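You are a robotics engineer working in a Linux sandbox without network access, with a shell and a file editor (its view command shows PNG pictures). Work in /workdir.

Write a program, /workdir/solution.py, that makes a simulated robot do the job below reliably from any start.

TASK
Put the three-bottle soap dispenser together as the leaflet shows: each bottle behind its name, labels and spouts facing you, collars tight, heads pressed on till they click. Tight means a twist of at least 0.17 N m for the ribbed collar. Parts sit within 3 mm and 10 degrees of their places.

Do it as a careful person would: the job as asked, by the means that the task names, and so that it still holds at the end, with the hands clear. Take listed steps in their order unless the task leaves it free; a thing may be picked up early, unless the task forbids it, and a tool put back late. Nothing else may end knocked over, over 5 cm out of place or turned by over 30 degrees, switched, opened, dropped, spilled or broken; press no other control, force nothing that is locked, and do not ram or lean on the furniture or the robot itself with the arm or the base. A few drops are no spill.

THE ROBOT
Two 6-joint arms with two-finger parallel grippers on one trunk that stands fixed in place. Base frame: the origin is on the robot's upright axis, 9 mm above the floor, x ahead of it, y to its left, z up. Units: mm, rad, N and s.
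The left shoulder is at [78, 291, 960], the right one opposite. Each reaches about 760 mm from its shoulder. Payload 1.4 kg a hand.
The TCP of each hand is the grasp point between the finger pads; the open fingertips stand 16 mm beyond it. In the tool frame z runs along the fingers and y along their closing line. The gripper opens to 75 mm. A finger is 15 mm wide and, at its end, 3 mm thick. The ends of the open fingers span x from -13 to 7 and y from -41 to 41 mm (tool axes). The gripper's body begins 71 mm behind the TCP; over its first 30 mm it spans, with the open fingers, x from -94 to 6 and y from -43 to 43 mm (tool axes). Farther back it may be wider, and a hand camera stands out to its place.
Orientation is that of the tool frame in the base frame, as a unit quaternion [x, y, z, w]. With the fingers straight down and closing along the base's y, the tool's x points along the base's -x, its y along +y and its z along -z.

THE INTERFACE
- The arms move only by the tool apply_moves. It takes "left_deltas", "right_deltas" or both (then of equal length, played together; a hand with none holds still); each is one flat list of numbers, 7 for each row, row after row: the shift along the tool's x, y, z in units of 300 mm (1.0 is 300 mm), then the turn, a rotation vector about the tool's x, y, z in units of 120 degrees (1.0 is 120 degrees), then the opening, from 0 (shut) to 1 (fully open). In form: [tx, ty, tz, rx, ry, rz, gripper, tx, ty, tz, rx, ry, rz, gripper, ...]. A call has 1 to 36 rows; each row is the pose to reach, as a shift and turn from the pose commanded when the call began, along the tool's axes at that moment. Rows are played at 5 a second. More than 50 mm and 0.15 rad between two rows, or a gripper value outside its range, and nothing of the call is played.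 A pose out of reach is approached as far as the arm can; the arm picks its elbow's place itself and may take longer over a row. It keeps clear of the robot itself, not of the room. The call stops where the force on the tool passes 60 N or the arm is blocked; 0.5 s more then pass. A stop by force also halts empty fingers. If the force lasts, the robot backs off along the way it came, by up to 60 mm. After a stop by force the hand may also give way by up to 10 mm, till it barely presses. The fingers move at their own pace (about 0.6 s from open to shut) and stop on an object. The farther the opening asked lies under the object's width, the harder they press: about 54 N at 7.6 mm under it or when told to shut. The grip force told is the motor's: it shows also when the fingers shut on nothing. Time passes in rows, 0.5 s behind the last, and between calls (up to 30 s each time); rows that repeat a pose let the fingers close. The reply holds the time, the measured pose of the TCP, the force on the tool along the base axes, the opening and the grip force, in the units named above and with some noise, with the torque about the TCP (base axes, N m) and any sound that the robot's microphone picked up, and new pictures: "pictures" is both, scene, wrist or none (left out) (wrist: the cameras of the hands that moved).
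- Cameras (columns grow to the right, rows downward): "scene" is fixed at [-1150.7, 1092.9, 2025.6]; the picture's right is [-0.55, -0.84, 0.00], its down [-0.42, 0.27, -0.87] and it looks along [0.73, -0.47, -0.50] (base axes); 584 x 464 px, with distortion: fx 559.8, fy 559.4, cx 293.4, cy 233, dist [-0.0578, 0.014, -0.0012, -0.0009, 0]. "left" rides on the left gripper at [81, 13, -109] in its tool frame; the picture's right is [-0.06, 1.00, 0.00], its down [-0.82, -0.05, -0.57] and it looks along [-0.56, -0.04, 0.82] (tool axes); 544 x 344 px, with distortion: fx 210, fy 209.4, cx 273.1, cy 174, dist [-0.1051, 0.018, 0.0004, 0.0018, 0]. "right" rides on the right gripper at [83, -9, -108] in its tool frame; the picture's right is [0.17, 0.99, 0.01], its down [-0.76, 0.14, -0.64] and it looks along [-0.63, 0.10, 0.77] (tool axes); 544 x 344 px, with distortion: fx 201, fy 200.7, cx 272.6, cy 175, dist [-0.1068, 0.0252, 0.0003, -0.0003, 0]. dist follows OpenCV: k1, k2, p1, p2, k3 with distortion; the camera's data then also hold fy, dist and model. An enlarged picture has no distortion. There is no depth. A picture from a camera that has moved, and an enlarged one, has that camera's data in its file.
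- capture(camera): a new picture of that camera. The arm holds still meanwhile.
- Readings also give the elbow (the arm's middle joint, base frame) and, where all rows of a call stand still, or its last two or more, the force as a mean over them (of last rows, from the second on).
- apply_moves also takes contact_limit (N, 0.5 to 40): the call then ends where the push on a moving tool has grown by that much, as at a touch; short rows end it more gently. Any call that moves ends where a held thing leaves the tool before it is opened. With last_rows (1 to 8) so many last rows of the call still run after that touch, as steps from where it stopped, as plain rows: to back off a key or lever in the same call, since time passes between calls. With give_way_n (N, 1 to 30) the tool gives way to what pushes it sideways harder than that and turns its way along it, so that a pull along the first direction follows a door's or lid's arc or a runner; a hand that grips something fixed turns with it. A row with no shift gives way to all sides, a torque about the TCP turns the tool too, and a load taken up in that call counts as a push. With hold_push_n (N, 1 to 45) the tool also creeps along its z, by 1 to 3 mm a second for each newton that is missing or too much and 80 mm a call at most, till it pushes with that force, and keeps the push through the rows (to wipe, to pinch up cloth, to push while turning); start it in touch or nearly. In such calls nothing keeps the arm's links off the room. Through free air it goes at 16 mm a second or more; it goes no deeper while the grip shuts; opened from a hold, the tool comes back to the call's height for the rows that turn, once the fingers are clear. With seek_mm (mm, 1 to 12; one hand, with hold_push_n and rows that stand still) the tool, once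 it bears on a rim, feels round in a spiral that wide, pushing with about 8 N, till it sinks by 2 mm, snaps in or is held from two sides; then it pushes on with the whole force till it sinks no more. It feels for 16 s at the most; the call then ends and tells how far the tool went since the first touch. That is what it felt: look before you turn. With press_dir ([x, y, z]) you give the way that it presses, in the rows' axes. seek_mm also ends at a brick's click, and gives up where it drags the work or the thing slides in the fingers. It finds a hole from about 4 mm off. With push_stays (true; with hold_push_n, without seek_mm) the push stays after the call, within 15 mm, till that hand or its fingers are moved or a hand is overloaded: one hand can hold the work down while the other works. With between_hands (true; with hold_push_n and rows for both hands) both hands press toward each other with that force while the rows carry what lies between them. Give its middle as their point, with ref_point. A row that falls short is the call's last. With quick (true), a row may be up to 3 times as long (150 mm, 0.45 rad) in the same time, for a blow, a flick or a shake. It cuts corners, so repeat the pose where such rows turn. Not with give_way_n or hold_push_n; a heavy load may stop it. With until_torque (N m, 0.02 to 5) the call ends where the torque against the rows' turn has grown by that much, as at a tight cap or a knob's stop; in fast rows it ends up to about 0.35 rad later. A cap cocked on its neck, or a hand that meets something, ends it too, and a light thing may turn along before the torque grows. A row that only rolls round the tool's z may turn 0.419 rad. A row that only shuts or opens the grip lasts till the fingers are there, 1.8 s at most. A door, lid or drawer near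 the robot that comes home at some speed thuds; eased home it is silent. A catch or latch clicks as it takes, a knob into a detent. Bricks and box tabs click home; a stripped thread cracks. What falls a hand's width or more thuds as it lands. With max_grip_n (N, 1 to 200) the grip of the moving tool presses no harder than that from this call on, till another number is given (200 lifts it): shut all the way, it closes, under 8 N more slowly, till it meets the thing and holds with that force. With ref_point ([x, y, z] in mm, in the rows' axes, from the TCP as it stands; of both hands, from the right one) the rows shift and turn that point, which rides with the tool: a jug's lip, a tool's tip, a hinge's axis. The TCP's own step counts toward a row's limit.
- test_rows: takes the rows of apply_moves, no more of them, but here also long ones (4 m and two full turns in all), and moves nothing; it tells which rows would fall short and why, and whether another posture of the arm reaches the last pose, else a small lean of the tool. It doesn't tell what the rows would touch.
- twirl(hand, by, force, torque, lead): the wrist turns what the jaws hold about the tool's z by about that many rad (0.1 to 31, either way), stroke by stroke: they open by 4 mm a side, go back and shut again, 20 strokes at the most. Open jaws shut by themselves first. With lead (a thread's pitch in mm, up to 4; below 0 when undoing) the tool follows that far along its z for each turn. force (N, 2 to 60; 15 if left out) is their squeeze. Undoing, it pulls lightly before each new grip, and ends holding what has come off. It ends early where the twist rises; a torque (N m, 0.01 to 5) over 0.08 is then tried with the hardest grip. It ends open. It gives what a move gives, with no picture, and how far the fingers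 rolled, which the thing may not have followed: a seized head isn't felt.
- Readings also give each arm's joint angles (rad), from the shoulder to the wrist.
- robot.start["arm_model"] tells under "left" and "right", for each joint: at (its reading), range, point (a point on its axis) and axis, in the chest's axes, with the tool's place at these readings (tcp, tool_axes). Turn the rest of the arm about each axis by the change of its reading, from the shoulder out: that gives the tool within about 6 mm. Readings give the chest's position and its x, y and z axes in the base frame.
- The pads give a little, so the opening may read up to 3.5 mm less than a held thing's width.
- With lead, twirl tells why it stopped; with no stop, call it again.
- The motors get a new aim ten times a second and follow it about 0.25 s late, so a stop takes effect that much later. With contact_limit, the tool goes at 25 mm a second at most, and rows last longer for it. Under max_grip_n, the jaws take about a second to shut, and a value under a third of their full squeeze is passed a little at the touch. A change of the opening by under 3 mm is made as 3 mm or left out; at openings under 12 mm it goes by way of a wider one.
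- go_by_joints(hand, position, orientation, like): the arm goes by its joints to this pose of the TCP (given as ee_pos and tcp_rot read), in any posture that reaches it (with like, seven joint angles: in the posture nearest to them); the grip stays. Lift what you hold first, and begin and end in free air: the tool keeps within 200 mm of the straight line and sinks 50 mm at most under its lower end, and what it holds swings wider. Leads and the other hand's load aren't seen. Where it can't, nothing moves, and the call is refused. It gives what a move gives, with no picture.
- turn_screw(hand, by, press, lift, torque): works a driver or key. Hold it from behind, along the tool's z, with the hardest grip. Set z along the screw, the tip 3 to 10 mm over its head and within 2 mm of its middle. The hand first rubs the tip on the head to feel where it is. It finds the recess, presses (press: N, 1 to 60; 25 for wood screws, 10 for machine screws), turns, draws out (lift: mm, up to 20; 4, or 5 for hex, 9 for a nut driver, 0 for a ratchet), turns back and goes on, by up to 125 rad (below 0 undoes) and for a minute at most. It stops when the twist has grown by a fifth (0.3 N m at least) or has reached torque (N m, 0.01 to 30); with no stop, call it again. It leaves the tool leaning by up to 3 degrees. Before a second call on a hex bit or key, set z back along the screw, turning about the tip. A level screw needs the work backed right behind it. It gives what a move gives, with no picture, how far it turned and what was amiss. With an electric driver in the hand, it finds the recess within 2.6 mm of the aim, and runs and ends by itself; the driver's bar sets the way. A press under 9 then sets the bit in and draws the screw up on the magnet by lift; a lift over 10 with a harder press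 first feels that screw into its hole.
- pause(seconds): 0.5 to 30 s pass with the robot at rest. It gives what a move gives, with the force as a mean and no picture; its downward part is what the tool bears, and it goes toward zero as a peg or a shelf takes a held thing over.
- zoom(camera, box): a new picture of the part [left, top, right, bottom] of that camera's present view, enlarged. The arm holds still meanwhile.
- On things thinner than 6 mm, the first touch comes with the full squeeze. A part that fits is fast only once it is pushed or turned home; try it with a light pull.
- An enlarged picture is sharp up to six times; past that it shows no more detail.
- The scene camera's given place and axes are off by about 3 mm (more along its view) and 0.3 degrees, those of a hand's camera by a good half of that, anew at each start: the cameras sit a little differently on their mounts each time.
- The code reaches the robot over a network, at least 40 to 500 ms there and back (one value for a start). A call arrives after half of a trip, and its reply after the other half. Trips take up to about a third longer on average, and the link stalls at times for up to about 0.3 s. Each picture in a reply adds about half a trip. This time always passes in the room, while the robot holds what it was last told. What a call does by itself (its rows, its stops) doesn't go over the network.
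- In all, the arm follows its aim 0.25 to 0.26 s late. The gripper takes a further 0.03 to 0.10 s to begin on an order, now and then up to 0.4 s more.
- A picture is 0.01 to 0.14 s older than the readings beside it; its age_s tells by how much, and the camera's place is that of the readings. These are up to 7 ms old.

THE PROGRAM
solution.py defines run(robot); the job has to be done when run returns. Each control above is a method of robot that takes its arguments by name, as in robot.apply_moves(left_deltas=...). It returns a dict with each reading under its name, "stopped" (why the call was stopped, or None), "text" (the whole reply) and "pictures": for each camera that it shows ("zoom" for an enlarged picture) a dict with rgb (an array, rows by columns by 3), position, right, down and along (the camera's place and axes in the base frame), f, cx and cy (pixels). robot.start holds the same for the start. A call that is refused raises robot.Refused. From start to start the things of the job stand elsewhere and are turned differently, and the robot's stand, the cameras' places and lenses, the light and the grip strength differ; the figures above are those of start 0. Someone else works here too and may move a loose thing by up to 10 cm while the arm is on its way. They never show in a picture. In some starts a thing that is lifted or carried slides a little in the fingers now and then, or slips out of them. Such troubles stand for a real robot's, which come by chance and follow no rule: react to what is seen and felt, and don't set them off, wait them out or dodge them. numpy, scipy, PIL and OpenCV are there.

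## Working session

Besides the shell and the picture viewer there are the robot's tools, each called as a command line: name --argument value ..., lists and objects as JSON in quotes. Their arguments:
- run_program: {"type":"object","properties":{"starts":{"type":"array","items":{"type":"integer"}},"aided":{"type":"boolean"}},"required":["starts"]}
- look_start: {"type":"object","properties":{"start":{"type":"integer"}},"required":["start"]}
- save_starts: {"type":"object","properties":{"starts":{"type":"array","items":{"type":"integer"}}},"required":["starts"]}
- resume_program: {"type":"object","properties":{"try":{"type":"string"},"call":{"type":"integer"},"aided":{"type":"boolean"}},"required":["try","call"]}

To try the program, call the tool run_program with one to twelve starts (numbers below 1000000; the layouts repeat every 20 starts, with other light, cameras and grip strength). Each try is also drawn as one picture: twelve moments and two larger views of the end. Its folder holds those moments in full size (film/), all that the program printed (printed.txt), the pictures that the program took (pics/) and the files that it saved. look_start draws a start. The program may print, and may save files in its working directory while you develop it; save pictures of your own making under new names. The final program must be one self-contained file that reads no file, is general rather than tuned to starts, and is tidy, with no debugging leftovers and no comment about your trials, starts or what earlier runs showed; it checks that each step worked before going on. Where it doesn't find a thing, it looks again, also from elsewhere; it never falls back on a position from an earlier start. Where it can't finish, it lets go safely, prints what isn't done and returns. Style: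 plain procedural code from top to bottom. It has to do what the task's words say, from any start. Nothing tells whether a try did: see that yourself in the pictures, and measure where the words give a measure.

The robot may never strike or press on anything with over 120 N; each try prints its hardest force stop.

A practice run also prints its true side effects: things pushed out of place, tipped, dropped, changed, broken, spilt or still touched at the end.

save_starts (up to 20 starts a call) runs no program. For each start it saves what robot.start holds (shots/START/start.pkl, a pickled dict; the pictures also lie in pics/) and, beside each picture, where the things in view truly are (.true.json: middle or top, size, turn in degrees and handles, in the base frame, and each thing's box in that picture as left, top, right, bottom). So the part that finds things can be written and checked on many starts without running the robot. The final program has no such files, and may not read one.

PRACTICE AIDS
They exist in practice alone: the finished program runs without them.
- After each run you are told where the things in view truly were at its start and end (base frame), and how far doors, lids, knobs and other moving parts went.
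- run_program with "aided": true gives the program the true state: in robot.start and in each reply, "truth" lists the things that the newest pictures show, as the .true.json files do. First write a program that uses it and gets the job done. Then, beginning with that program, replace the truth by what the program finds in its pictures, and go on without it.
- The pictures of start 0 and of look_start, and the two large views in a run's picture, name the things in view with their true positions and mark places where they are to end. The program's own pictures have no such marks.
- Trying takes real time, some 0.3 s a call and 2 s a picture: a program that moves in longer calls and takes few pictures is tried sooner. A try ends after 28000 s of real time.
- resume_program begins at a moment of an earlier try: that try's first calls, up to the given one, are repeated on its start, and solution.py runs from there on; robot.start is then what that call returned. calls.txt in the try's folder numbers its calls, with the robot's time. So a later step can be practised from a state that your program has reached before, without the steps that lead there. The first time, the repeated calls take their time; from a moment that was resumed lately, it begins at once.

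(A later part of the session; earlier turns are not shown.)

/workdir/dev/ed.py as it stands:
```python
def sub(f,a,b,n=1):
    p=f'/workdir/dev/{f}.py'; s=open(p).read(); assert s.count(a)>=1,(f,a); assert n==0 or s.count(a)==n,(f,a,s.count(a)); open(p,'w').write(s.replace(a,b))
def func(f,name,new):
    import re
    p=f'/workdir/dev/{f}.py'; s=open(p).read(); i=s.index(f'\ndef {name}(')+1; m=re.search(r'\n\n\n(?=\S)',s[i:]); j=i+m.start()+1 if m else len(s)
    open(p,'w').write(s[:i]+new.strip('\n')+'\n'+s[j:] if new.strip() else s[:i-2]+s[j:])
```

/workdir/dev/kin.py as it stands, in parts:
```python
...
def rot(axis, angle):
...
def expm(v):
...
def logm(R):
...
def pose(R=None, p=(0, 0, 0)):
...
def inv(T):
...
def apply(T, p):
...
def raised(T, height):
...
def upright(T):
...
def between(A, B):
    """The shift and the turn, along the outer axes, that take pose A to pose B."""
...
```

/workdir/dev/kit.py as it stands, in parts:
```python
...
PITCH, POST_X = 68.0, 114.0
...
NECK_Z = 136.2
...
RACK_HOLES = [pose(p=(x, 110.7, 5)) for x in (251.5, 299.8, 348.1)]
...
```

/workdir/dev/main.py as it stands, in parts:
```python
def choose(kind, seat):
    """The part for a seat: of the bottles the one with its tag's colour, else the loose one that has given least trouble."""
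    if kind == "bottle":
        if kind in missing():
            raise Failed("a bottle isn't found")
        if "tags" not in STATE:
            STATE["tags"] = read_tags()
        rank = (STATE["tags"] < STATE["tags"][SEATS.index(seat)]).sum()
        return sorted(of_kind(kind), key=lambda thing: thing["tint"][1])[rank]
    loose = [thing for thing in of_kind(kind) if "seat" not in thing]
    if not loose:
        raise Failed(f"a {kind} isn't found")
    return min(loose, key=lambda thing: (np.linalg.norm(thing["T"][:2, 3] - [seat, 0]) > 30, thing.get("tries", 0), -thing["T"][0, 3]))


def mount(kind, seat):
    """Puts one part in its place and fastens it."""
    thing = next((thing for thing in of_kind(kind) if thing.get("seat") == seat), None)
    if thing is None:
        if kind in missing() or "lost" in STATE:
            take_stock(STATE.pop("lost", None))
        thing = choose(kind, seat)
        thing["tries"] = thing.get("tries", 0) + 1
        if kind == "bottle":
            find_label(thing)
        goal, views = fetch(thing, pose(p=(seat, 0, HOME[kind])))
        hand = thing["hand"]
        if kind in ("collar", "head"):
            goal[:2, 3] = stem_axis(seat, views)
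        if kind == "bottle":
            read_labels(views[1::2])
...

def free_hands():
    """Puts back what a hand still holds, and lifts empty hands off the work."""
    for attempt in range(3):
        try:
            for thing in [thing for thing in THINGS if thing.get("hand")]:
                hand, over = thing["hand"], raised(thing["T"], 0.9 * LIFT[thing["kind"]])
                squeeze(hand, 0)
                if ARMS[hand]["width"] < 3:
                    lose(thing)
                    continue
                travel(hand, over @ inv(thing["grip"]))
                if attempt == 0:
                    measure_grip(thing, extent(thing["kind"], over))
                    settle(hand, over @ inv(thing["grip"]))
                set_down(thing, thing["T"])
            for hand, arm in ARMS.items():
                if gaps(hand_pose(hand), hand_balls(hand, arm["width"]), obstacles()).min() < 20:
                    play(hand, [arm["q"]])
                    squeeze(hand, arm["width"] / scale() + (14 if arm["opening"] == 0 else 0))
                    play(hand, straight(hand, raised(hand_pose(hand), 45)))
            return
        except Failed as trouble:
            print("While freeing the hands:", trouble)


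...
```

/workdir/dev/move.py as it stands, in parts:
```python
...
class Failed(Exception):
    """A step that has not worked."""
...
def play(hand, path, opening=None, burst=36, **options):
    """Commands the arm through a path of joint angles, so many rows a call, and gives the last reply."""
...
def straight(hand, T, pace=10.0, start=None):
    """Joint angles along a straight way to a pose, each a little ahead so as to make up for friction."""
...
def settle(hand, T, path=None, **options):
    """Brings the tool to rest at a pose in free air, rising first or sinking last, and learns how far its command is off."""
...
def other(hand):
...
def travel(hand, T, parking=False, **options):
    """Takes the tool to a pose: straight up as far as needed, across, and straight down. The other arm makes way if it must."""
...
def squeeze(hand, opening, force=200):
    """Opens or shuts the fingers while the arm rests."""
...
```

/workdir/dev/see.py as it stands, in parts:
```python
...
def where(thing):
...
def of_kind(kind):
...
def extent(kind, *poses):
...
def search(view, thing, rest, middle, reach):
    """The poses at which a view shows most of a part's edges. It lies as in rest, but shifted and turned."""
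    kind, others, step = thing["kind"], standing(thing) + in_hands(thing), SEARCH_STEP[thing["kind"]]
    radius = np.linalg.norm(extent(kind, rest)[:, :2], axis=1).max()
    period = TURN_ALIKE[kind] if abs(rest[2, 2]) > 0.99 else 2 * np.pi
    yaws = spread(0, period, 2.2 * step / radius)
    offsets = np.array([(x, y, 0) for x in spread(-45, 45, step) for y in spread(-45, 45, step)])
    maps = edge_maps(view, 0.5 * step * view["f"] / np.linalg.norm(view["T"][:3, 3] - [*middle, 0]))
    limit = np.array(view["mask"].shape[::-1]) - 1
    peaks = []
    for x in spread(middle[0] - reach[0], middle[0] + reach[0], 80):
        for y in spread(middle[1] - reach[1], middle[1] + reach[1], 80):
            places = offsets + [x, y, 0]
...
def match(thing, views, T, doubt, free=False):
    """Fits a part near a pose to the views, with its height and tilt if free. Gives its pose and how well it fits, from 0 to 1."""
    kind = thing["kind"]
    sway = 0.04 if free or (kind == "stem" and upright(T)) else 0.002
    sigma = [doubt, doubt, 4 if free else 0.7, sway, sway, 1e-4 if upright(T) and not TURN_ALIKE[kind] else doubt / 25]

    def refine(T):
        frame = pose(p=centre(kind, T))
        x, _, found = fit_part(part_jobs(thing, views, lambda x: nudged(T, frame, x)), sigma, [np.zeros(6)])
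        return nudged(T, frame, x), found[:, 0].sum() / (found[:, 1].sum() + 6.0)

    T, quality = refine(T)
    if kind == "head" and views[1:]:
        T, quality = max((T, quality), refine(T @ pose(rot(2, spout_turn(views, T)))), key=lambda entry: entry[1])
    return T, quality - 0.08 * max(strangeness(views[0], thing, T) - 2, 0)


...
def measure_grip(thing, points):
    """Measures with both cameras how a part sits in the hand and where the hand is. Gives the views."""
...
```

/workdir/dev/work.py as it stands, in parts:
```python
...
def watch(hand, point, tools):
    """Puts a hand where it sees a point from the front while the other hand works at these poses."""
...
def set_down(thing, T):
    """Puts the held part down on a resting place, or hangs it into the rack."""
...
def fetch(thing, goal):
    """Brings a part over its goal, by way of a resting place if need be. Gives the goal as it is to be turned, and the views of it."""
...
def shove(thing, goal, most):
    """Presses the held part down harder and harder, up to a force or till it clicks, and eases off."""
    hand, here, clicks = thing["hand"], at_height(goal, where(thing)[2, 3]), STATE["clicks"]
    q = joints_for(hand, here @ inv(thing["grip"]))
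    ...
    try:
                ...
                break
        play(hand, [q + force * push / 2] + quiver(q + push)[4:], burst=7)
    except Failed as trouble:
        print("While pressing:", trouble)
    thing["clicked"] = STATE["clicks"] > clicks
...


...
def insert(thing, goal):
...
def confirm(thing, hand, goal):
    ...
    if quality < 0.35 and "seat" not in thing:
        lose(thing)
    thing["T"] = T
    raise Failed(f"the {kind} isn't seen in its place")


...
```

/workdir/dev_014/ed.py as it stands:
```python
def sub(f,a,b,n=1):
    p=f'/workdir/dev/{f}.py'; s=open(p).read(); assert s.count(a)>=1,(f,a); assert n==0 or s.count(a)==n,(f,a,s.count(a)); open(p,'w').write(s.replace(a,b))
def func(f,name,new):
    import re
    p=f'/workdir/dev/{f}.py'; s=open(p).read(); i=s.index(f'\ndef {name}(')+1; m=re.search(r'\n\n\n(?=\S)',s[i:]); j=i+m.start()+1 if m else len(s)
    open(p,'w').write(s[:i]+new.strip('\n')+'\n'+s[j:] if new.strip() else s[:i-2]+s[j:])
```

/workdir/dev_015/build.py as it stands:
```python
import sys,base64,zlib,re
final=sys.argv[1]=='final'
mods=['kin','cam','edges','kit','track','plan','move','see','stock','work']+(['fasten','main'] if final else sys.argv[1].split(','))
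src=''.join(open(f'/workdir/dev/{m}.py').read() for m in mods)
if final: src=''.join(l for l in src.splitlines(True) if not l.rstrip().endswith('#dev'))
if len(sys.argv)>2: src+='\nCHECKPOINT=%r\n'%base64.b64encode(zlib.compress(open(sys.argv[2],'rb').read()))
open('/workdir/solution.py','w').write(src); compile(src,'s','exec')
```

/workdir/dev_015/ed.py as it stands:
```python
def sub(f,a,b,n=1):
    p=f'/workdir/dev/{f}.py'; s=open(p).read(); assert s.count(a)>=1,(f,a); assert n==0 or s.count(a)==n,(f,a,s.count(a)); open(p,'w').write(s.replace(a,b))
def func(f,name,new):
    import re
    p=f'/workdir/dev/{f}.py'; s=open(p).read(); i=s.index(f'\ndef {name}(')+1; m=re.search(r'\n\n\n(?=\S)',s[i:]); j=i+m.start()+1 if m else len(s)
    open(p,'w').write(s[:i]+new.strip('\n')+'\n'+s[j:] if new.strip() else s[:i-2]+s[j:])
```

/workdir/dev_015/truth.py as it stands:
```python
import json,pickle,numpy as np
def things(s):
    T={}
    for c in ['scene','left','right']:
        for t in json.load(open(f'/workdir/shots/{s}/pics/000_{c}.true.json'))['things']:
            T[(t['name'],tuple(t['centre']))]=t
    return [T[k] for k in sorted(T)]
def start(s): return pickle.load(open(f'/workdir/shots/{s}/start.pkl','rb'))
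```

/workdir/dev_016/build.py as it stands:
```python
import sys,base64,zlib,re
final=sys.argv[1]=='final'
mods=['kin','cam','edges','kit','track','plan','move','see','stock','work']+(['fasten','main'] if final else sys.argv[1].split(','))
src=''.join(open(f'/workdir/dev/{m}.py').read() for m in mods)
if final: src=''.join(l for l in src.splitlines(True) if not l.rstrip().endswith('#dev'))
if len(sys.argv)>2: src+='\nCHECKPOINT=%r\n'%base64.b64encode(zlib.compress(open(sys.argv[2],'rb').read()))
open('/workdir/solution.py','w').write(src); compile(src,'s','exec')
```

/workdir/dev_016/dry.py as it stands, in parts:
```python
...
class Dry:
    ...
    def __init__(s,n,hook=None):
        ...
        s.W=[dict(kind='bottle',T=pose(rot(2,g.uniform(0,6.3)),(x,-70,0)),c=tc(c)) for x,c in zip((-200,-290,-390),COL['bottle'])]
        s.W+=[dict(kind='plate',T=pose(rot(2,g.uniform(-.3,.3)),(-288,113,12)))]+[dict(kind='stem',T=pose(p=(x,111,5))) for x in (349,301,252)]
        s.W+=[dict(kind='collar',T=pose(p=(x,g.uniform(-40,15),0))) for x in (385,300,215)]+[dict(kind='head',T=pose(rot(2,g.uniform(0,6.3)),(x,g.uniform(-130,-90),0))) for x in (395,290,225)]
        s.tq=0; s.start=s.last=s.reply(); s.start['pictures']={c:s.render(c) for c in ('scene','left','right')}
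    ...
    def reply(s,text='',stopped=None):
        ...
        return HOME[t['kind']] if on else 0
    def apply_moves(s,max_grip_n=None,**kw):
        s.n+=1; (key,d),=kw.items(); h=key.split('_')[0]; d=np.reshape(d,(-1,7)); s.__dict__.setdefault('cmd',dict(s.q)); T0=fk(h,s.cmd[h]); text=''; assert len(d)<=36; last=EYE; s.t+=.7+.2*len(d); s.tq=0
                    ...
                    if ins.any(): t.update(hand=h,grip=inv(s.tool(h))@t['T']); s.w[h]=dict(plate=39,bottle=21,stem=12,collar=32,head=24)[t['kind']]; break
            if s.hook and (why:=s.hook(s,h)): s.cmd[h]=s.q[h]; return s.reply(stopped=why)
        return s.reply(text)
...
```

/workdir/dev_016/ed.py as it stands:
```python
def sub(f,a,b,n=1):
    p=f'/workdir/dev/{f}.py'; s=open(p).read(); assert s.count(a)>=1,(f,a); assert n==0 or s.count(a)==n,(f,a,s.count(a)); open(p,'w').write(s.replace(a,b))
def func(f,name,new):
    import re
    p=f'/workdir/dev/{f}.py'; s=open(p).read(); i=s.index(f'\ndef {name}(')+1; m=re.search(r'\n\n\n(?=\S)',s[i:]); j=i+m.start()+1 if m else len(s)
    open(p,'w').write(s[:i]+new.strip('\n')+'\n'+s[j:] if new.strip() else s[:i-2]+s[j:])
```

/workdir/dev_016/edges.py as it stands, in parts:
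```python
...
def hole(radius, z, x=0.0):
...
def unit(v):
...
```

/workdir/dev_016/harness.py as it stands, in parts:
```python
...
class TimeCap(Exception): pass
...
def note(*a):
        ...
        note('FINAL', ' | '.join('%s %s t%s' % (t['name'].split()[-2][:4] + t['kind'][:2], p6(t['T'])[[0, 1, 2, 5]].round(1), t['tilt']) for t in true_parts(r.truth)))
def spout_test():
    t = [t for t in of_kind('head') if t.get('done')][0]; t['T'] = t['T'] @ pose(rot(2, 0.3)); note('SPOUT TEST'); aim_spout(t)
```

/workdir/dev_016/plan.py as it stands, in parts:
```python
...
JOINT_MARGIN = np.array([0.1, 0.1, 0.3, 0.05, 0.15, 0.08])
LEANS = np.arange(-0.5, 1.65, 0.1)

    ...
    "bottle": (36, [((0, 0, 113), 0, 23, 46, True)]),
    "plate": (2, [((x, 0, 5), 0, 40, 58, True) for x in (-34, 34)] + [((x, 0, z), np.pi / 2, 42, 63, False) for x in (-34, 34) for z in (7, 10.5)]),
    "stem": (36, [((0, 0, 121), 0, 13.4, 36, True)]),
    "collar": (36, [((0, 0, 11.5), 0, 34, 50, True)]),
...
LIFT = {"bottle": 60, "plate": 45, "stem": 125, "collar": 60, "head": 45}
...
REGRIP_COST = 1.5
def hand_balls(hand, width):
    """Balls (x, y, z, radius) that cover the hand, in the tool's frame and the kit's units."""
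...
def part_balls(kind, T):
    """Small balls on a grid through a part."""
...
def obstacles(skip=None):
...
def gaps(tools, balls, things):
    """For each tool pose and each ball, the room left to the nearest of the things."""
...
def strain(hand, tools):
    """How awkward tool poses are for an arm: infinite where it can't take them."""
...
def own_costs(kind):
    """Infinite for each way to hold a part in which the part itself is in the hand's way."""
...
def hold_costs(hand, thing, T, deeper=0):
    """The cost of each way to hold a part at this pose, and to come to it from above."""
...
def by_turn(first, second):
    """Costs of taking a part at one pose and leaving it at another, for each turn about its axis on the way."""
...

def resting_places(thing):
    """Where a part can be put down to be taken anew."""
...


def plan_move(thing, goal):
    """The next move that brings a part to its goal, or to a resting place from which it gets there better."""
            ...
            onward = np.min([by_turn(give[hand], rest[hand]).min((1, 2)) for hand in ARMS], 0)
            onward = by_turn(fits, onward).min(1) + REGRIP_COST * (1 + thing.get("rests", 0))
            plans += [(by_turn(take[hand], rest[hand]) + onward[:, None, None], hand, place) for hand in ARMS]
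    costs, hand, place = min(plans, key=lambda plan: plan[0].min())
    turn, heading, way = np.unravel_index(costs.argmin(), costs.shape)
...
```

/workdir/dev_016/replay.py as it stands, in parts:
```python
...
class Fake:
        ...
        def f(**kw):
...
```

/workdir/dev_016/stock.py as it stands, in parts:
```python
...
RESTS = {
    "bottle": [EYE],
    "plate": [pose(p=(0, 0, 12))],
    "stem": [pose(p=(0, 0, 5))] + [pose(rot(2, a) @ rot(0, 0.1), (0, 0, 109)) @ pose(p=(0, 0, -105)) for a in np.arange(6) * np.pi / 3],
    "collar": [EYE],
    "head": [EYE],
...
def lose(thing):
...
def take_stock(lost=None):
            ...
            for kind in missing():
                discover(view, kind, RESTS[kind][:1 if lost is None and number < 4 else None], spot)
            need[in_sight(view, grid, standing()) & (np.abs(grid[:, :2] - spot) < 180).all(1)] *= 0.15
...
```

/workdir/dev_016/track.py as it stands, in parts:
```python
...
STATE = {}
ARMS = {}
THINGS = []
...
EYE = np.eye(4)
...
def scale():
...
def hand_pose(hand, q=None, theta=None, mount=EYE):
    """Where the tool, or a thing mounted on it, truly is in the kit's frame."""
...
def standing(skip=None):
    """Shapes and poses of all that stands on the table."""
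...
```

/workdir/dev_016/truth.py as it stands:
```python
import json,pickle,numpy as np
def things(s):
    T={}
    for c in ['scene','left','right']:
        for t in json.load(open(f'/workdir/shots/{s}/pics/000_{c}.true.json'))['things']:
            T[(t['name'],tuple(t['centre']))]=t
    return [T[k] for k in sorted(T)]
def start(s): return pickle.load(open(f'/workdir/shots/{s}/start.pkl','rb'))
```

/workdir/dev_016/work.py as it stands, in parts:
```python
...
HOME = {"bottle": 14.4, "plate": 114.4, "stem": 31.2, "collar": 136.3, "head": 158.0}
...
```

```bash
cd /workdir && python3 - <<'E'
import sys; sys.path.insert(0,'/workdir/dev')
from ed import *
func('plan','resting_places','''
def flange_gap(A, B):
    """How far apart a stem's flange is at two poses."""
    return np.linalg.norm(apply(A, (0, 0, 106)) - apply(B, (0, 0, 106)))


def propped(T):
    """Whether a stem at this pose stands up though it hangs in no hole."""
    return upright(T) and T[2, 3] < 20 and min(flange_gap(T, hole) for hole in RACK_HOLES) > 13


def free_holes(thing):
    """The rack's holes in which no other stem hangs, the nearest first."""
    others = [stem["T"] for stem in of_kind("stem") if stem is not thing]
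    return sorted((hole for hole in RACK_HOLES if all(flange_gap(T, hole) > 20 for T in others)), key=lambda hole: flange_gap(thing["T"], hole))


def resting_places(thing):
    """Where a part can be put down to be taken anew. One that has fallen over may also be laid down another way round."""
    kind, T = thing["kind"], thing["T"]
    if kind == "plate":
        return [pose(p=(x, 0, NECK_Z)) for x in (-PITCH / 2, PITCH / 2)]
    spots = [pose(p=(x, y, 0)) for x in range(-300, 301, 60) for y in (-115, -40)]
    lying = pose(p=extent(kind, T).mean(0) * [-1, -1, 0]) @ T
    laid = [] if upright(T) else [spot @ pose(rot(2, STATE["dice"].uniform(0, 2 * np.pi))) @ lying for spot in spots]
    places = [place for place in laid + spots * (kind != "stem") if gaps(place, part_balls(kind, EYE), standing(thing)[1:]).min() > 24]
    return places + (free_holes(thing) if kind == "stem" and laid else [])
''')
sub('plan','''            onward = by_turn(fits, onward).min(1) + REGRIP_COST * (1 + thing.get("rests", 0))
''','''            onward = by_turn(fits, onward).min(1) + REGRIP_COST * (1 + thing.get("rests", 0))
            onward[1:] += 0 if upright(place) else np.inf
''')
sub('plan','''    "plate": (2, [((x, 0, 5), 0, 40, 58, True) for x in (-34, 34)] + [((x, 0, z), np.pi / 2, 42, 63, False) for x in (-34, 34) for z in (7, 10.5)]),
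''','''    "plate": (2, [((x, 0, z), 0, 40, 58, z == 5) for x in (-34, 34) for z in (5, 9)]
              + [((x, 0, z), np.pi / 2, 42, 63, False) for x in (-34, 34) for z in (7, 10.5)]),
''')
sub('stock','''    "bottle": [EYE],
    "plate": [pose(p=(0, 0, 12))],
    "stem": [pose(p=(0, 0, 5))] + [pose(rot(2, a) @ rot(0, 0.1), (0, 0, 109)) @ pose(p=(0, 0, -105)) for a in np.arange(6) * np.pi / 3],
''','''    "bottle": [EYE, pose(rot(0, np.pi / 2), (0, 55, 25))],
    "plate": [pose(p=(0, 0, 12)), EYE],
    "stem": [pose(rot(0, tilt), (0, 0, z)) @ pose(p=(0, 0, -105)) for tilt, z in ((0, 110), (0.1, 109), (0.26, 102), (1.49, 10.9))],
''')
sub('see','''abs(rest[2, 2]) > 0.99''','''rest[2, 2] == 1''')
sub('see','''    kind = thing["kind"]
    sway = 0.04 if free or (kind == "stem" and upright(T)) else 0.002
    sigma = [doubt, doubt, 4 if free else 0.7, sway,''','''    kind = thing["kind"]
    leaning = kind == "stem" and propped(T)
    sway = 0.1 if leaning else 0.04 if free or (kind == "stem" and upright(T)) else 0.002
    sigma = [doubt, doubt, 4 if free or leaning else 0.7, sway,''')
sub('stock','''RESTS[kind][:1 if lost is None and number < 4 else None]''','''RESTS[kind][:1 if number < (4 if lost is None else 1) else None]''')
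sub('main','''def mount(kind, seat):''','''def secure_stems():
    """Hangs a stem that only leans on the rack into a free hole, before it falls."""
    for thing in of_kind("stem"):
        if propped(thing["T"]) and free_holes(thing) and STATE.get("secured", 0) < 2:
            STATE["secured"] = STATE.get("secured", 0) + 1
            set_down(thing, fetch(thing, free_holes(thing)[0])[0])


def mount(kind, seat):''')
sub('main','''        thing = choose(kind, seat)
''','''        if kind == "bottle":
            secure_stems()
        thing = choose(kind, seat)
''')
func('main','free_hands','''
def put_back(thing, measured):
    """Returns a held part to where it was taken from, or a stem to the rack."""
    hand, kind, T = thing["hand"], thing["kind"], thing["T"]
    squeeze(hand, 0)
    if ARMS[hand]["width"] < 3:
        return lose(thing)
    if kind == "stem" and upright(where(thing)) and free_holes(thing):
        T = free_holes(thing)[0] @ pose(rot(2, between(EYE, where(thing))[5]))
    over = raised(T, 0.95 * LIFT[kind])
    travel(hand, over @ inv(thing["grip"]))
    if measured:
        watch(other(hand), over[:3, 3], [T @ inv(thing["grip"])])
        measure_grip(thing, extent(kind, over))
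        settle(hand, over @ inv(thing["grip"]))
    set_down(thing, T)


def free_hands():
    """Puts back what a hand still holds, and lifts empty hands off the work."""
    for attempt in range(3):
        try:
            for thing in [thing for thing in THINGS if thing.get("hand")]:
                put_back(thing, attempt == 0)
            for hand, arm in ARMS.items():
                if gaps(hand_pose(hand), hand_balls(hand, arm["width"]), obstacles()).min() < 20:
                    play(hand, [arm["q"]])
                    squeeze(hand, arm["width"] / scale() + (14 if arm["opening"] == 0 else 0))
                    play(hand, straight(hand, raised(hand_pose(hand), 45)))
            return
        except Failed as trouble:
            print("While freeing the hands:", trouble)
''')
sub('main','''        return lose(thing)
''','''        lose(thing)
        return
''')
sub('main','''            except Failed as trouble:
                print(f"Trouble with''','''            except (Failed, ValueError) as trouble:
                if isinstance(trouble, ValueError): import traceback; print(traceback.format_exc())  #dev
                print(f"Trouble with''')
E
cat > tmp/t3.py <<'E'
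exec(open('/workdir/dev/all.py').read())
def p6(T): return np.r_[T[:3, 3], np.degrees(logm(T[:3, :3]))]
def load(f):
    s,a,t=pickle.load(open(f,'rb')); STATE.update(s); ARMS.update(a); THINGS[:]=t
g=np.random.default_rng(1)
for kind,cp in (('stem','runs/016_start307/cp_149.pkl'),('bottle',sorted(glob.glob('runs/016_start307/cp_*.pkl'),key=lambda f:int(f.split('cp_')[1][:-4]))[1]),('plate',sorted(glob.glob('runs/016_start307/cp_*.pkl'),key=lambda f:int(f.split('cp_')[1][:-4]))[3])):
  for k in range(8 if kind!='plate' else 4):
    load(cp); th=[t for t in of_kind(kind) if 'seat' not in t][0]
    while True:
        yaw=k*np.pi/4
        T=pose(rot(2,yaw),(g.uniform(-300,300),g.uniform(-120,60),0))@RESTS[kind][-1]@pose(rot(2,g.integers(4)*np.pi/2*(kind!='plate')))
        if gaps(T,part_balls(kind,EYE),standing(th)[1:]).min()>10: break
    th['T']=T; out=[]
    t0=time.time()
    for _ in range(4):
        p=plan_move(th,pose(p=(0,0,HOME[kind]))); out.append('%s c%.1f L%.1f %s'%(p['hand'][0],p['cost'],p['lean'],'GOAL' if p['last'] else ('up' if upright(p['to']) else 'lie')))
        if p['last'] or not np.isfinite(p['cost']): break
        th['T']=p['to']; th['rests']=th.get('rests',0)+1
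    print(kind,T[:2,3].round(),k*45,' > '.join(out),'%.0fs'%(time.time()-t0))
E
python3 tmp/t3.py
```

```text
stem [152.  82.] 0 l cinf L-0.5 GOAL 1s
stem [-252.    1.] 45 l c4.3 L0.8 GOAL 1s
stem [ 46. -70.] 90 r c3.5 L1.1 GOAL 1s
stem [-278.  -19.] 135 l c7.7 L1.4 GOAL 1s
stem [  10. -204.] 180 l cinf L-0.5 GOAL 1s
stem [240. -84.] 225 l cinf L-0.5 GOAL 1s
stem [  80. -109.] 270 l c3.5 L0.8 GOAL 1s
stem [-137.  102.] 315 l cinf L-0.5 GOAL 1s
bottle [-136.  -64.] 0 r c10.6 L1.1 up > l c1.2 L0.3 GOAL 3s
bottle [144.  92.] 45 l c8.7 L1.4 up > l c0.4 L0.4 GOAL 3s
bottle [-265.  -33.] 90 l c7.8 L1.3 up > l c0.8 L0.4 GOAL 3s
bottle [-324.  -38.] 135 l c6.1 L1.1 up > l c0.8 L0.4 GOAL 3s
bottle [-173.  -25.] 180 l c11.5 L1.6 lie > l c3.5 L0.8 GOAL 4s
bottle [-258. -112.] 225 l c8.4 L1.4 up > l c0.7 L0.4 GOAL 3s
bottle [   8. -101.] 270 l c4.9 L0.8 up > l c0.6 L0.4 GOAL 3s
bottle [-184.  -13.] 315 l c6.6 L0.8 up > l c0.8 L0.4 GOAL 3s
plate [ -79. -100.] 0 l c6.5 L0.3 up > l c3.3 L0.1 GOAL 1s
plate [-254.  -32.] 45 l c6.2 L0.2 up > l c3.3 L0.1 GOAL 1s
plate [-220.  -29.] 90 l c6.6 L0.2 up > l c3.3 L0.1 GOAL 1s
plate [-223.  -80.] 135 l c6.3 L0.2 up > l c3.3 L0.1 GOAL 1s
```

```bash
cd /workdir && python3 - <<'E'
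import sys; sys.path.insert(0,'/workdir/dev')
from ed import *
sub('plan','LEANS = np.arange(-0.5, 1.65, 0.1)','LEANS = np.r_[-1.5, -1.2, -0.9, np.arange(-0.5, 1.65, 0.1)]')
E
python3 tmp/t3.py | head -16
```

```text
stem [152.  82.] 0 l cinf L-1.5 GOAL 1s
stem [-252.    1.] 45 l c4.3 L0.8 GOAL 1s
stem [ 46. -70.] 90 r c3.5 L1.1 GOAL 1s
stem [-278.  -19.] 135 l c7.7 L1.4 GOAL 1s
stem [  10. -204.] 180 l cinf L-1.5 GOAL 1s
stem [240. -84.] 225 l cinf L-1.5 GOAL 1s
stem [  80. -109.] 270 l c3.5 L0.8 GOAL 1s
stem [-137.  102.] 315 l c9.5 L-0.9 GOAL 1s
bottle [-136.  -64.] 0 r c10.6 L1.1 up > l c1.2 L0.3 GOAL 3s
bottle [144.  92.] 45 r c5.7 L-0.9 up > l c0.5 L0.4 GOAL 3s
bottle [-265.  -33.] 90 l c7.8 L1.3 up > l c0.8 L0.4 GOAL 3s
bottle [-324.  -38.] 135 l c6.1 L1.1 up > l c0.8 L0.4 GOAL 3s
bottle [-173.  -25.] 180 l c11.5 L1.6 lie > l c3.5 L0.8 GOAL 5s
bottle [-258. -112.] 225 l c8.4 L1.4 up > l c0.7 L0.4 GOAL 3s
bottle [   8. -101.] 270 l c4.9 L0.8 up > l c0.6 L0.4 GOAL 3s
bottle [-184.  -13.] 315 l c6.6 L0.8 up > l c0.8 L0.4 GOAL 3s
```

```bash
cd /workdir && cat > tmp/t4.py <<'E'
exec(open('/workdir/dev/all.py').read())
def load(f):
    s,a,t=pickle.load(open(f,'rb')); STATE.update(s); ARMS.update(a); THINGS[:]=t
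kind='stem'
print(own_costs('stem')[0])
for xy,yaw in (((152,187),0),((10,-100),180),((166,-10),225),((-200,-50),180),((-200,-50),0),((-200,-50),225)):
    load('runs/016_start307/cp_149.pkl'); th=of_kind(kind)[0]
    th['T']=T=pose(rot(2,np.radians(yaw)),(*xy,0))@RESTS[kind][-1]
    print(xy,yaw,T[:3,3],apply(T,(0,0,121)))
    for h in ARMS: print(h,hold_costs(h,th,T).min(0).round(1))
    print(len(resting_places(th)),plan_move(th,pose(p=(0,0,31.2)))['cost'])
E
python3 tmp/t4.py
```

```text
Traceback (most recent call last):
  File "/workdir/tmp/t4.py", line 5, in <module>
    print(own_costs('stem')[0])
          ~~~~~~~~~^^^^^^^^
  File "/workdir/dev/plan.py", line 97, in own_costs
    tools, ways = holds(kind)
                  ~~~~~^^^^^^
  File "/workdir/dev/plan.py", line 89, in holds
    ways = [{"tool": pose(facing(heading, lean), point) @ pose(p=([0, 0, deeper] - PAD) / scale()), "lean": lean, "width": width, "opening": opening, "mounts": mounts}
                                                                                          ~~~~~^^
  File "/workdir/dev/track.py", line 42, in scale
    return STATE["theta"][4]
           ~~~~~^^^^^^^^^
KeyError: 'theta'
```

```bash
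cd /workdir && sed -i "s/^print(own_costs/load('runs\/016_start307\/cp_149.pkl'); print(own_costs/" tmp/t4.py && python3 tmp/t4.py | sed -E 's/ +/ /g'
```

```text
[0. 0. 0. 0. 0. 0. 0. 0. 0. 0. 0. 0. 0. 0. 0. 0. 0. 0. 0. 0. 0. 0. 0. 0. 0.]
(152, 187) 0 [152. 291.66 2.43] [152. 171.05 12.19]
left [inf inf inf inf inf inf inf inf inf inf inf inf inf inf inf inf inf inf inf inf inf inf inf inf inf]
right [inf inf inf inf inf inf inf inf inf inf inf inf inf inf inf inf inf inf inf inf inf inf inf inf inf]
9 inf
(10, -100) 180 [ 10. -204.66 2.43] [ 10. -84.05 12.19]
left [inf inf inf inf inf inf inf inf inf inf inf inf inf inf inf inf inf inf inf inf inf inf inf inf inf]
right [inf inf inf inf inf inf inf inf inf inf inf inf inf inf inf inf inf inf inf inf inf inf inf inf inf]
8 inf
(166, -10) 225 [240. -84. 2.43] [154.72 1.28 12.19]
left [inf inf inf inf inf inf inf inf inf inf inf inf inf inf inf inf inf inf inf inf inf inf inf inf inf]
right [inf inf inf inf inf inf inf inf inf inf inf inf inf inf inf inf inf inf inf inf inf inf inf inf inf]
10 inf
(-200, -50) 180 [-200. -154.66 2.43] [-200. -34.05 12.19]
left [inf inf inf inf inf inf inf inf inf inf inf inf inf inf inf inf inf inf inf inf inf 1.4 1.3 1.3 1.7]
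right [inf inf inf inf inf inf inf inf inf inf inf inf inf inf inf inf inf inf inf inf inf inf inf inf inf]
8 5.364966582973963
(-200, -50) 0 [-200. 54.66 2.43] [-200. -65.95 12.19]
left [4.4 3.8 4.1 inf inf inf inf inf inf inf inf inf inf inf inf inf inf inf inf inf inf inf inf inf inf]
right [inf inf inf inf inf inf inf inf inf inf inf inf inf inf inf inf inf inf inf inf inf inf inf inf inf]
9 10.507427666784075
(-200, -50) 225 [-126. -124. 2.43] [-211.28 -38.72 12.19]
left [inf inf inf inf inf inf inf inf inf inf inf inf inf inf inf inf inf inf inf inf 1.3 1.2 1.3 1.4 1.8]
right [inf inf inf inf inf inf inf inf inf inf inf inf inf inf inf inf inf inf inf inf inf inf inf inf inf]
10 4.488142343738268
```

```bash
cd /workdir && python3 - <<'E'
import sys; sys.path.insert(0,'/workdir/dev')
from ed import *
sub('dry','def apply_moves(s,max_grip_n=None,**kw):','def apply_moves(s,max_grip_n=None,until_torque=None,**kw):')
sub('dry','''            if s.hook and''','''            if until_torque and s.tq: s.cmd[h]=s.q[h]; return s.reply(stopped='the torque grew')
            if s.hook and''')
sub('dry','for x in (349,301,252)]','for x in (349,301,252)]\n        if n==5: s.W[4]["T"][:2,3]=358,83')
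E
python3 dev/build.py fasten,harness,main && python3 dev/lint.py; timeout 560 python3 dev/dry.py 5 > tmp/dry.txt 2>&1; grep -E "TROUBLE|Error|Trace|PLAN|threaded|Not done|together" tmp/dry.txt | cut -c1-150; tail -14 tmp/dry.txt
```

```text
undefined CHECKPOINT in restore
unused: ['run', 'spout_test']
1871 lines, longest 239
[38 30s 45c 0.7m] PLAN stem right cost 1.71 lean 1.1 True [357.85  84.24   4.02  -0.07  -0.03   0.  ] [348.1 110.7   5.    0.    0.   10. ]
[58 63s 48c 0.8m]   threaded [-0.01 -0.04  0.01 -0.    0.    0.  ]
[92 126s 52c 0.8m] TROUBLE the stem doesn't go home
[102 146s 53c 0.9m]   threaded [-0.   -0.03  0.    0.   -0.   -0.  ]
[140 223s 57c 0.9m]   threaded [-0.   -0.01  0.   -0.   -0.   -0.  ]
[178 299s 61c 1.0m]   threaded [-0.   -0.01  0.   -0.    0.    0.  ]
[212 363s 65c 1.1m] PLAN stem right cost 1.66 lean 1.0 True [358.27  81.8    5.15  -0.54  -0.12   0.  ] [348.1 110.7   5.    0.    0.   10. ]
[216 372s 66c 1.1m] TROUBLE the stem isn't where it was
[226 391s 69c 1.1m] PLAN bottle left cost 1.03 lean 0.2 True [-199.83  -70.41    0.41   -0.03   -0.08  -78.1 ] [68.   0.  14.4  0.   0.   0. ]
[230 399s 70c 1.1m] TROUBLE the bottle isn't where it was
[242 419s 77c 1.3m] PLAN bottle left cost 0.97 lean 0.2 True [-200.51  -70.59    0.71   -0.1    -0.    -71.14] [68.   0.  14.4  0.   0.   0. ]
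[269 457s 82c 1.3m] PLAN bottle left cost 0.81 lean 0.2 True [-290.68  -70.94    0.71   -0.11    0.01  -68.44] [ 0.   0.  14.4  0.   0.   0. ]
[296 496s 89c 1.5m] PLAN bottle left cost 1.43 lean 0.2 True [-390.12  -69.89   -0.21   -0.03    0.05 -164.35] [-68.    0.   14.4   0.    0.    0. ]
[321 537s 93c 1.5m] PLAN plate left cost 4.50 lean 0.3 True [-288.06  113.01   12.18    0.01   -0.01  172.63] [  0.    0.  114.4   0.    0.    0. ]
[346 579s 98c 1.6m] PLAN stem left cost 2.78 lean 0.9 True [351.76  94.42   3.54   1.06   0.25  -0.  ] [ 68.    0.   31.2   0.    0.  -20. ]
[366 612s 101c 1.7m]   threaded [-0.03 -0.02 -0.02 -0.    0.    0.  ]
[375 624s 103c 1.7m] PLAN stem left cost 2.77 lean 0.9 True [301.03 111.05   5.18   0.14   0.02   0.  ] [  0.    0.   31.2   0.    0.  -40. ]
[395 656s 106c 1.7m]   threaded [-0.01 -0.01  0.01  0.    0.    0.  ]
[404 668s 107c 1.8m] PLAN stem left cost 2.22 lean 0.8 True [251.86 111.4    4.83   0.05  -0.02   0.  ] [-68.    0.   31.2   0.    0.   70. ]
[424 700s 110c 1.8m]   threaded [ 0.   -0.05  0.02  0.   -0.   -0.  ]
[433 712s 113c 1.9m] PLAN collar left cost 1.77 lean 0.5 True [385.12 -37.25   0.27  -0.    -0.     0.  ] [ 68.    0.  136.3   0.    0.   30. ]
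[459 752s 117c 1.9m] TWIST PLAN 4.198310970725682 left lean 0.09999999999999945 200.0
[515 907s 123c 2.0m] PLAN collar left cost 1.31 lean 0.4 True [300.17 -19.12   0.24   0.     0.    -0.  ] [  0.    0.  136.3   0.    0.   30. ]
[539 942s 128c 2.1m] TWIST PLAN 4.15752116820531 left lean 0.09999999999999945 200.0
[595 1096s 133c 2.2m] PLAN collar left cost 1.03 lean 0.3 True [215.26 -17.76   0.21   0.     0.    -0.  ] [-68.    0.  136.3   0.    0.   40. ]
[619 1131s 139c 2.3m] TWIST PLAN 4.147452923706698 left lean 0.09999999999999945 200.0
[675 1285s 144c 2.4m] PLAN head left cost 1.48 lean 0.4 True [ 395.07 -127.82    0.54   -0.01    0.01   16.41] [ 68.   0. 158.   0.   0.   0.]
[709 1337s 150c 2.5m] PLAN head left cost 0.70 lean 0.3 True [ 290.13 -103.93    0.07   -0.     -0.      1.96] [  0.   0. 158.   0.   0.   0.]
[745 1390s 156c 2.6m] PLAN head left cost 1.20 lean 0.2 True [ 224.56 -112.46    0.26   -0.     -0.01   84.77] [-68.   0. 158.   0.   0.   0.]
The dispenser is put together.
[782 1453s 161c 2.7m] END []
bottle [68.    0.   14.4   0.    0.    0.78]
bottle [ 0.   0.  14.4  0.   0.   2.6]
bottle [-68.     0.    14.4    0.     0.     1.22]
plate [   0.      0.    114.4    -0.     -0.   -179.97]
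stem [ 68.    0.   31.2   0.    0.  -10.8]
stem [  0.     0.    31.2    0.     0.   -40.21]
stem [-68.     0.    31.2    0.     0.    70.03]
collar [  68.      0.    125.65   -0.     -0.   -167.61]
collar [   0.      0.    125.65   -0.     -0.   -167.12]
collar [ -68.      0.    125.65   -0.     -0.   -157.26]
head [ 68.     0.   158.     0.     0.     0.61]
head [  0.     0.   158.     0.     0.    -1.33]
head [-68.     0.   158.     0.     0.     1.05]
```

```bash
cd /workdir && awk '{n=substr($1,2)+0} n>=56&&n<=70' tmp/dry.txt | cut -c1-170; awk '{n=substr($1,2)+0} n>=208&&n<=232' tmp/dry.txt | cut -c1-170
```

```text
[56 55s 48c 0.8m]   grip [ 0.17  0.09 -0.62  0.01 -0.49  0.01] cam [ 0.31 -0.29  0.34  0.29  0.02 -0.05] [[79, 100], [137, 169], [37, 55], [91, 107]] True 12.4
[57 58s 48c 0.8m]   hover [-0.01 -0.02  0.   -0.    0.    0.  ]
[58 63s 48c 0.8m]   threaded [-0.01 -0.04  0.01 -0.    0.    0.  ]
[59 66s 48c 0.8m]   down 35.8 [  5.22 -21.3  -32.44  -4.37  -1.1   -0.12] [0. 0. 0.]
[60 70s 48c 0.8m]   hover [-0.08 -0.17 33.84  0.    0.    0.  ]
[61 72s 48c 0.8m]   down 35.8 [  5.15 -20.79 -31.79  -4.27  -1.08  -0.1 ] [0. 0. 0.]
[66 76s 49c 0.8m]   grip [-0.13 -0.02  0.01  0.02 -0.18 -0.  ] cam [ 0.05 -0.03  0.06  0.07  0.01 -0.04] [[61, 89], [119, 156], [21, 34], [90, 104]] True 12.4
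[67 78s 49c 0.8m]   hover [ 0.07  0.14 37.32 -0.    0.    0.  ]
[68 81s 49c 0.8m]   down 35.8 [  5.25 -20.52 -31.79  -4.27  -1.08  -0.11] [0. 0. 0.]
[69 84s 49c 0.8m]   hover [-0.05  0.35 33.82 -0.    0.    0.  ]
[70 87s 49c 0.8m]   down 35.8 [  5.15 -20.27 -31.78  -4.27  -1.08  -0.11] [0. 0. 0.]
[208 353s 65c 1.1m]   grip [-0.07 -0.   -0.03  0.01 -0.32  0.  ] cam [ 0.09 -0.13  0.16  0.11  0.03 -0.06] [[65, 98], [122, 170], [28, 45], [68, 110]] True 12.4
[209 355s 65c 1.1m]   hover [-0.23  1.26 36.79 -0.    0.    0.  ]
[210 358s 65c 1.1m]   down 35.8 [  4.94 -19.19 -31.39  -4.19  -1.08  -0.11] [0. 0. 0.]
[211 361s 65c 1.1m]   hover [-0.4  -0.67 33.8  -0.    0.    0.  ]
[212 363s 65c 1.1m]   down 35.8 [  4.81 -21.08 -31.26  -4.19  -1.08  -0.11] [0. 0. 0.]
[212 363s 65c 1.1m] CHECKPOINT STEP right bottle
[212 363s 65c 1.1m] PLAN stem right cost 1.66 lean 1.0 True [358.27  81.8    5.15  -0.54  -0.12   0.  ] [348.1 110.7   5.    0.    0.   10. ]
[216 372s 66c 1.1m]   again stem [-3.47  0.62 -2.82 -1.56 -0.65  0.  ] quality 0.40
[216 372s 66c 1.1m] LOST stem [359.3  73.6]
[216 372s 66c 1.1m] TROUBLE the stem isn't where it was
[216 372s 66c 1.1m] CHECKPOINT STEP right bottle
[219 382s 67c 1.1m] inspect right [360.  60.  40.] [ 433.97 -217.53  318.3 ] True
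[220 382s 67c 1.1m]   candidate stem [351.76  94.42   3.54   1.06   0.25  -0.  ] quality 0.56 0.70 [ 0.26  0.13 -0.05]
[222 386s 68c 1.1m] inspect left [  0. -30.  30.] [ -67.02 -279.02  335.66] True
[223 386s 68c 1.1m] tags [ 0.27 -0.04 -0.29] [4.17 4.94 4.51] [array([ 0.13,  0.12, -0.05]), array([-0.3 , -0.14, -0.23]), array([-0.63,  0.43, -0.43])]
[225 391s 69c 1.1m] inspect left [-199.85  -70.28   70.41] [-303.15 -204.72  318.45] True
[226 391s 69c 1.1m]   again bottle [ -0.03  -0.07  -0.    -0.    -0.01 -10.13] quality 0.53
[226 391s 69c 1.1m]   signs [ 3 -2  0  0]
[226 391s 69c 1.1m] PLAN bottle left cost 1.03 lean 0.2 True [-199.83  -70.41    0.41   -0.03   -0.08  -78.1 ] [68.   0.  14.4  0.   0.   0. ]
[230 399s 70c 1.1m]   again bottle [-0.08  0.18 -0.14 -0.01  0.    2.38] quality 0.41
[230 399s 70c 1.1m] LOST bottle [-199.83  -70.41]
[230 399s 70c 1.1m] TROUBLE the bottle isn't where it was
[230 399s 70c 1.1m] CHECKPOINT STEP right bottle
[232 404s 71c 1.1m] inspect left [-210.  -60.   40.] [-165.27 -167.72  316.26] True
```

```bash
cd /workdir && python3 - <<'E'
import sys; sys.path.insert(0,'/workdir/dev')
from ed import *
func('main','put_back','''
def put_back(thing, attempt):
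    """Returns a held part to where it was taken from, or a stem to the rack. At the third attempt it is left where it has got to."""
    hand, kind, T = thing["hand"], thing["kind"], thing["T"]
    squeeze(hand, 0)
    if ARMS[hand]["width"] < 3 or attempt == 2:
        lose(thing)
        return
    if kind == "stem" and upright(where(thing)) and free_holes(thing):
        T = free_holes(thing)[0] @ pose(rot(2, between(EYE, where(thing))[5]))
    over = raised(T, 0.95 * LIFT[kind])
    travel(hand, over @ inv(thing["grip"]))
    if attempt == 0:
        watch(other(hand), over[:3, 3], [T @ inv(thing["grip"])])
        measure_grip(thing, extent(kind, over))
        settle(hand, over @ inv(thing["grip"]))
    set_down(thing, T)
''')
func('main','free_hands','''
def free_hands():
    """Puts back what a hand still holds, and lifts empty hands off the work."""
    for attempt in range(4):
        try:
            for thing in [thing for thing in THINGS if thing.get("hand")]:
                put_back(thing, attempt)
            for hand, arm in ARMS.items():
                if arm["opening"] == 0 or gaps(hand_pose(hand), hand_balls(hand, arm["width"]), obstacles()).min() < 20:
                    play(hand, [arm["q"]])
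                    squeeze(hand, arm["width"] / scale() + (14 if arm["opening"] == 0 else 0))
                    play(hand, straight(hand, raised(hand_pose(hand), 45)))
            return
        except (Failed, ValueError) as trouble:
            print("While freeing the hands:", trouble)
''')
sub('main','attempt == 2:','attempt >= 2:')
func('harness','spout_test','') if False else None
s=open('/workdir/dev/harness.py').read(); s=s[:s.index('def spout_test')]; open('/workdir/dev/harness.py','w').write(s)
open('/workdir/dev/exp3.py','w').write('''

_take, _mount, DROPPED = take, mount, set()
def take(thing, plan):
    _take(thing, plan)
    kind, hand = thing["kind"], thing["hand"]
    g = np.random.default_rng(int(abs(STATE["robot"].start["left_ee_pos"][0]) * 10) + len(DROPPED))
    if kind in DROPPED or (kind == "stem" and plan["to"][2, 3] < 10): return
    DROPPED.add(kind)
    for _ in range(3000):
        T = pose(p=(g.uniform(-330, 330), g.uniform(-100, 60), 0)) @ pose(rot(2, g.uniform(0, 6.3)))
        if kind == "bottle":
            a = g.uniform(0, 6.3); T = T @ pose(expm(0.7 * np.array([np.cos(a), np.sin(a), 0])), (0, 0, 26)); fall = T[:3, 3] + 80 * unit(T[:3, 2] * [1, 1, 0])
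        elif kind == "stem":
            a = g.uniform(0, 6.3); T = T @ pose(expm(0.3 * np.array([np.cos(a), np.sin(a), 0])), (0, 0, 5)); fall = T[:3, 3] + 110 * unit(T[:3, 2] * [1, 1, 0])
        else:
            T = raised(T, 15); fall = T[:3, 3]
        tool = T @ inv(thing["grip"])
        if np.isfinite(strain(hand, tool) + strain(hand, raised(tool, 60))) and gaps(T, part_balls(kind, EYE), standing(thing)[1:]).min() > 8 and gaps(tool, hand_balls(hand, 60), obstacles(thing)).min() > 8 \\
                and gaps(EYE, np.array([[*fall, 25.0]]), standing(thing)[1:]).min() > 0 and abs(fall[1]) < 130: break
    else:
        note('NO DROP', kind); return
    travel(hand, tool)
    squeeze(hand, thing["width"] + 25)
    play(hand, straight(hand, raised(hand_pose(hand), 60)))
    squeeze(hand, 0)
    note('DROPPED', kind, p6(T))
    raise Failed("the held thing has left the tool")
def mount(kind, seat):
    if kind == "collar": final(); raise TimeCap()
    _mount(kind, seat)
''')
E
python3 dev/build.py fasten,harness,main,exp3
```

```text
(no output)
```

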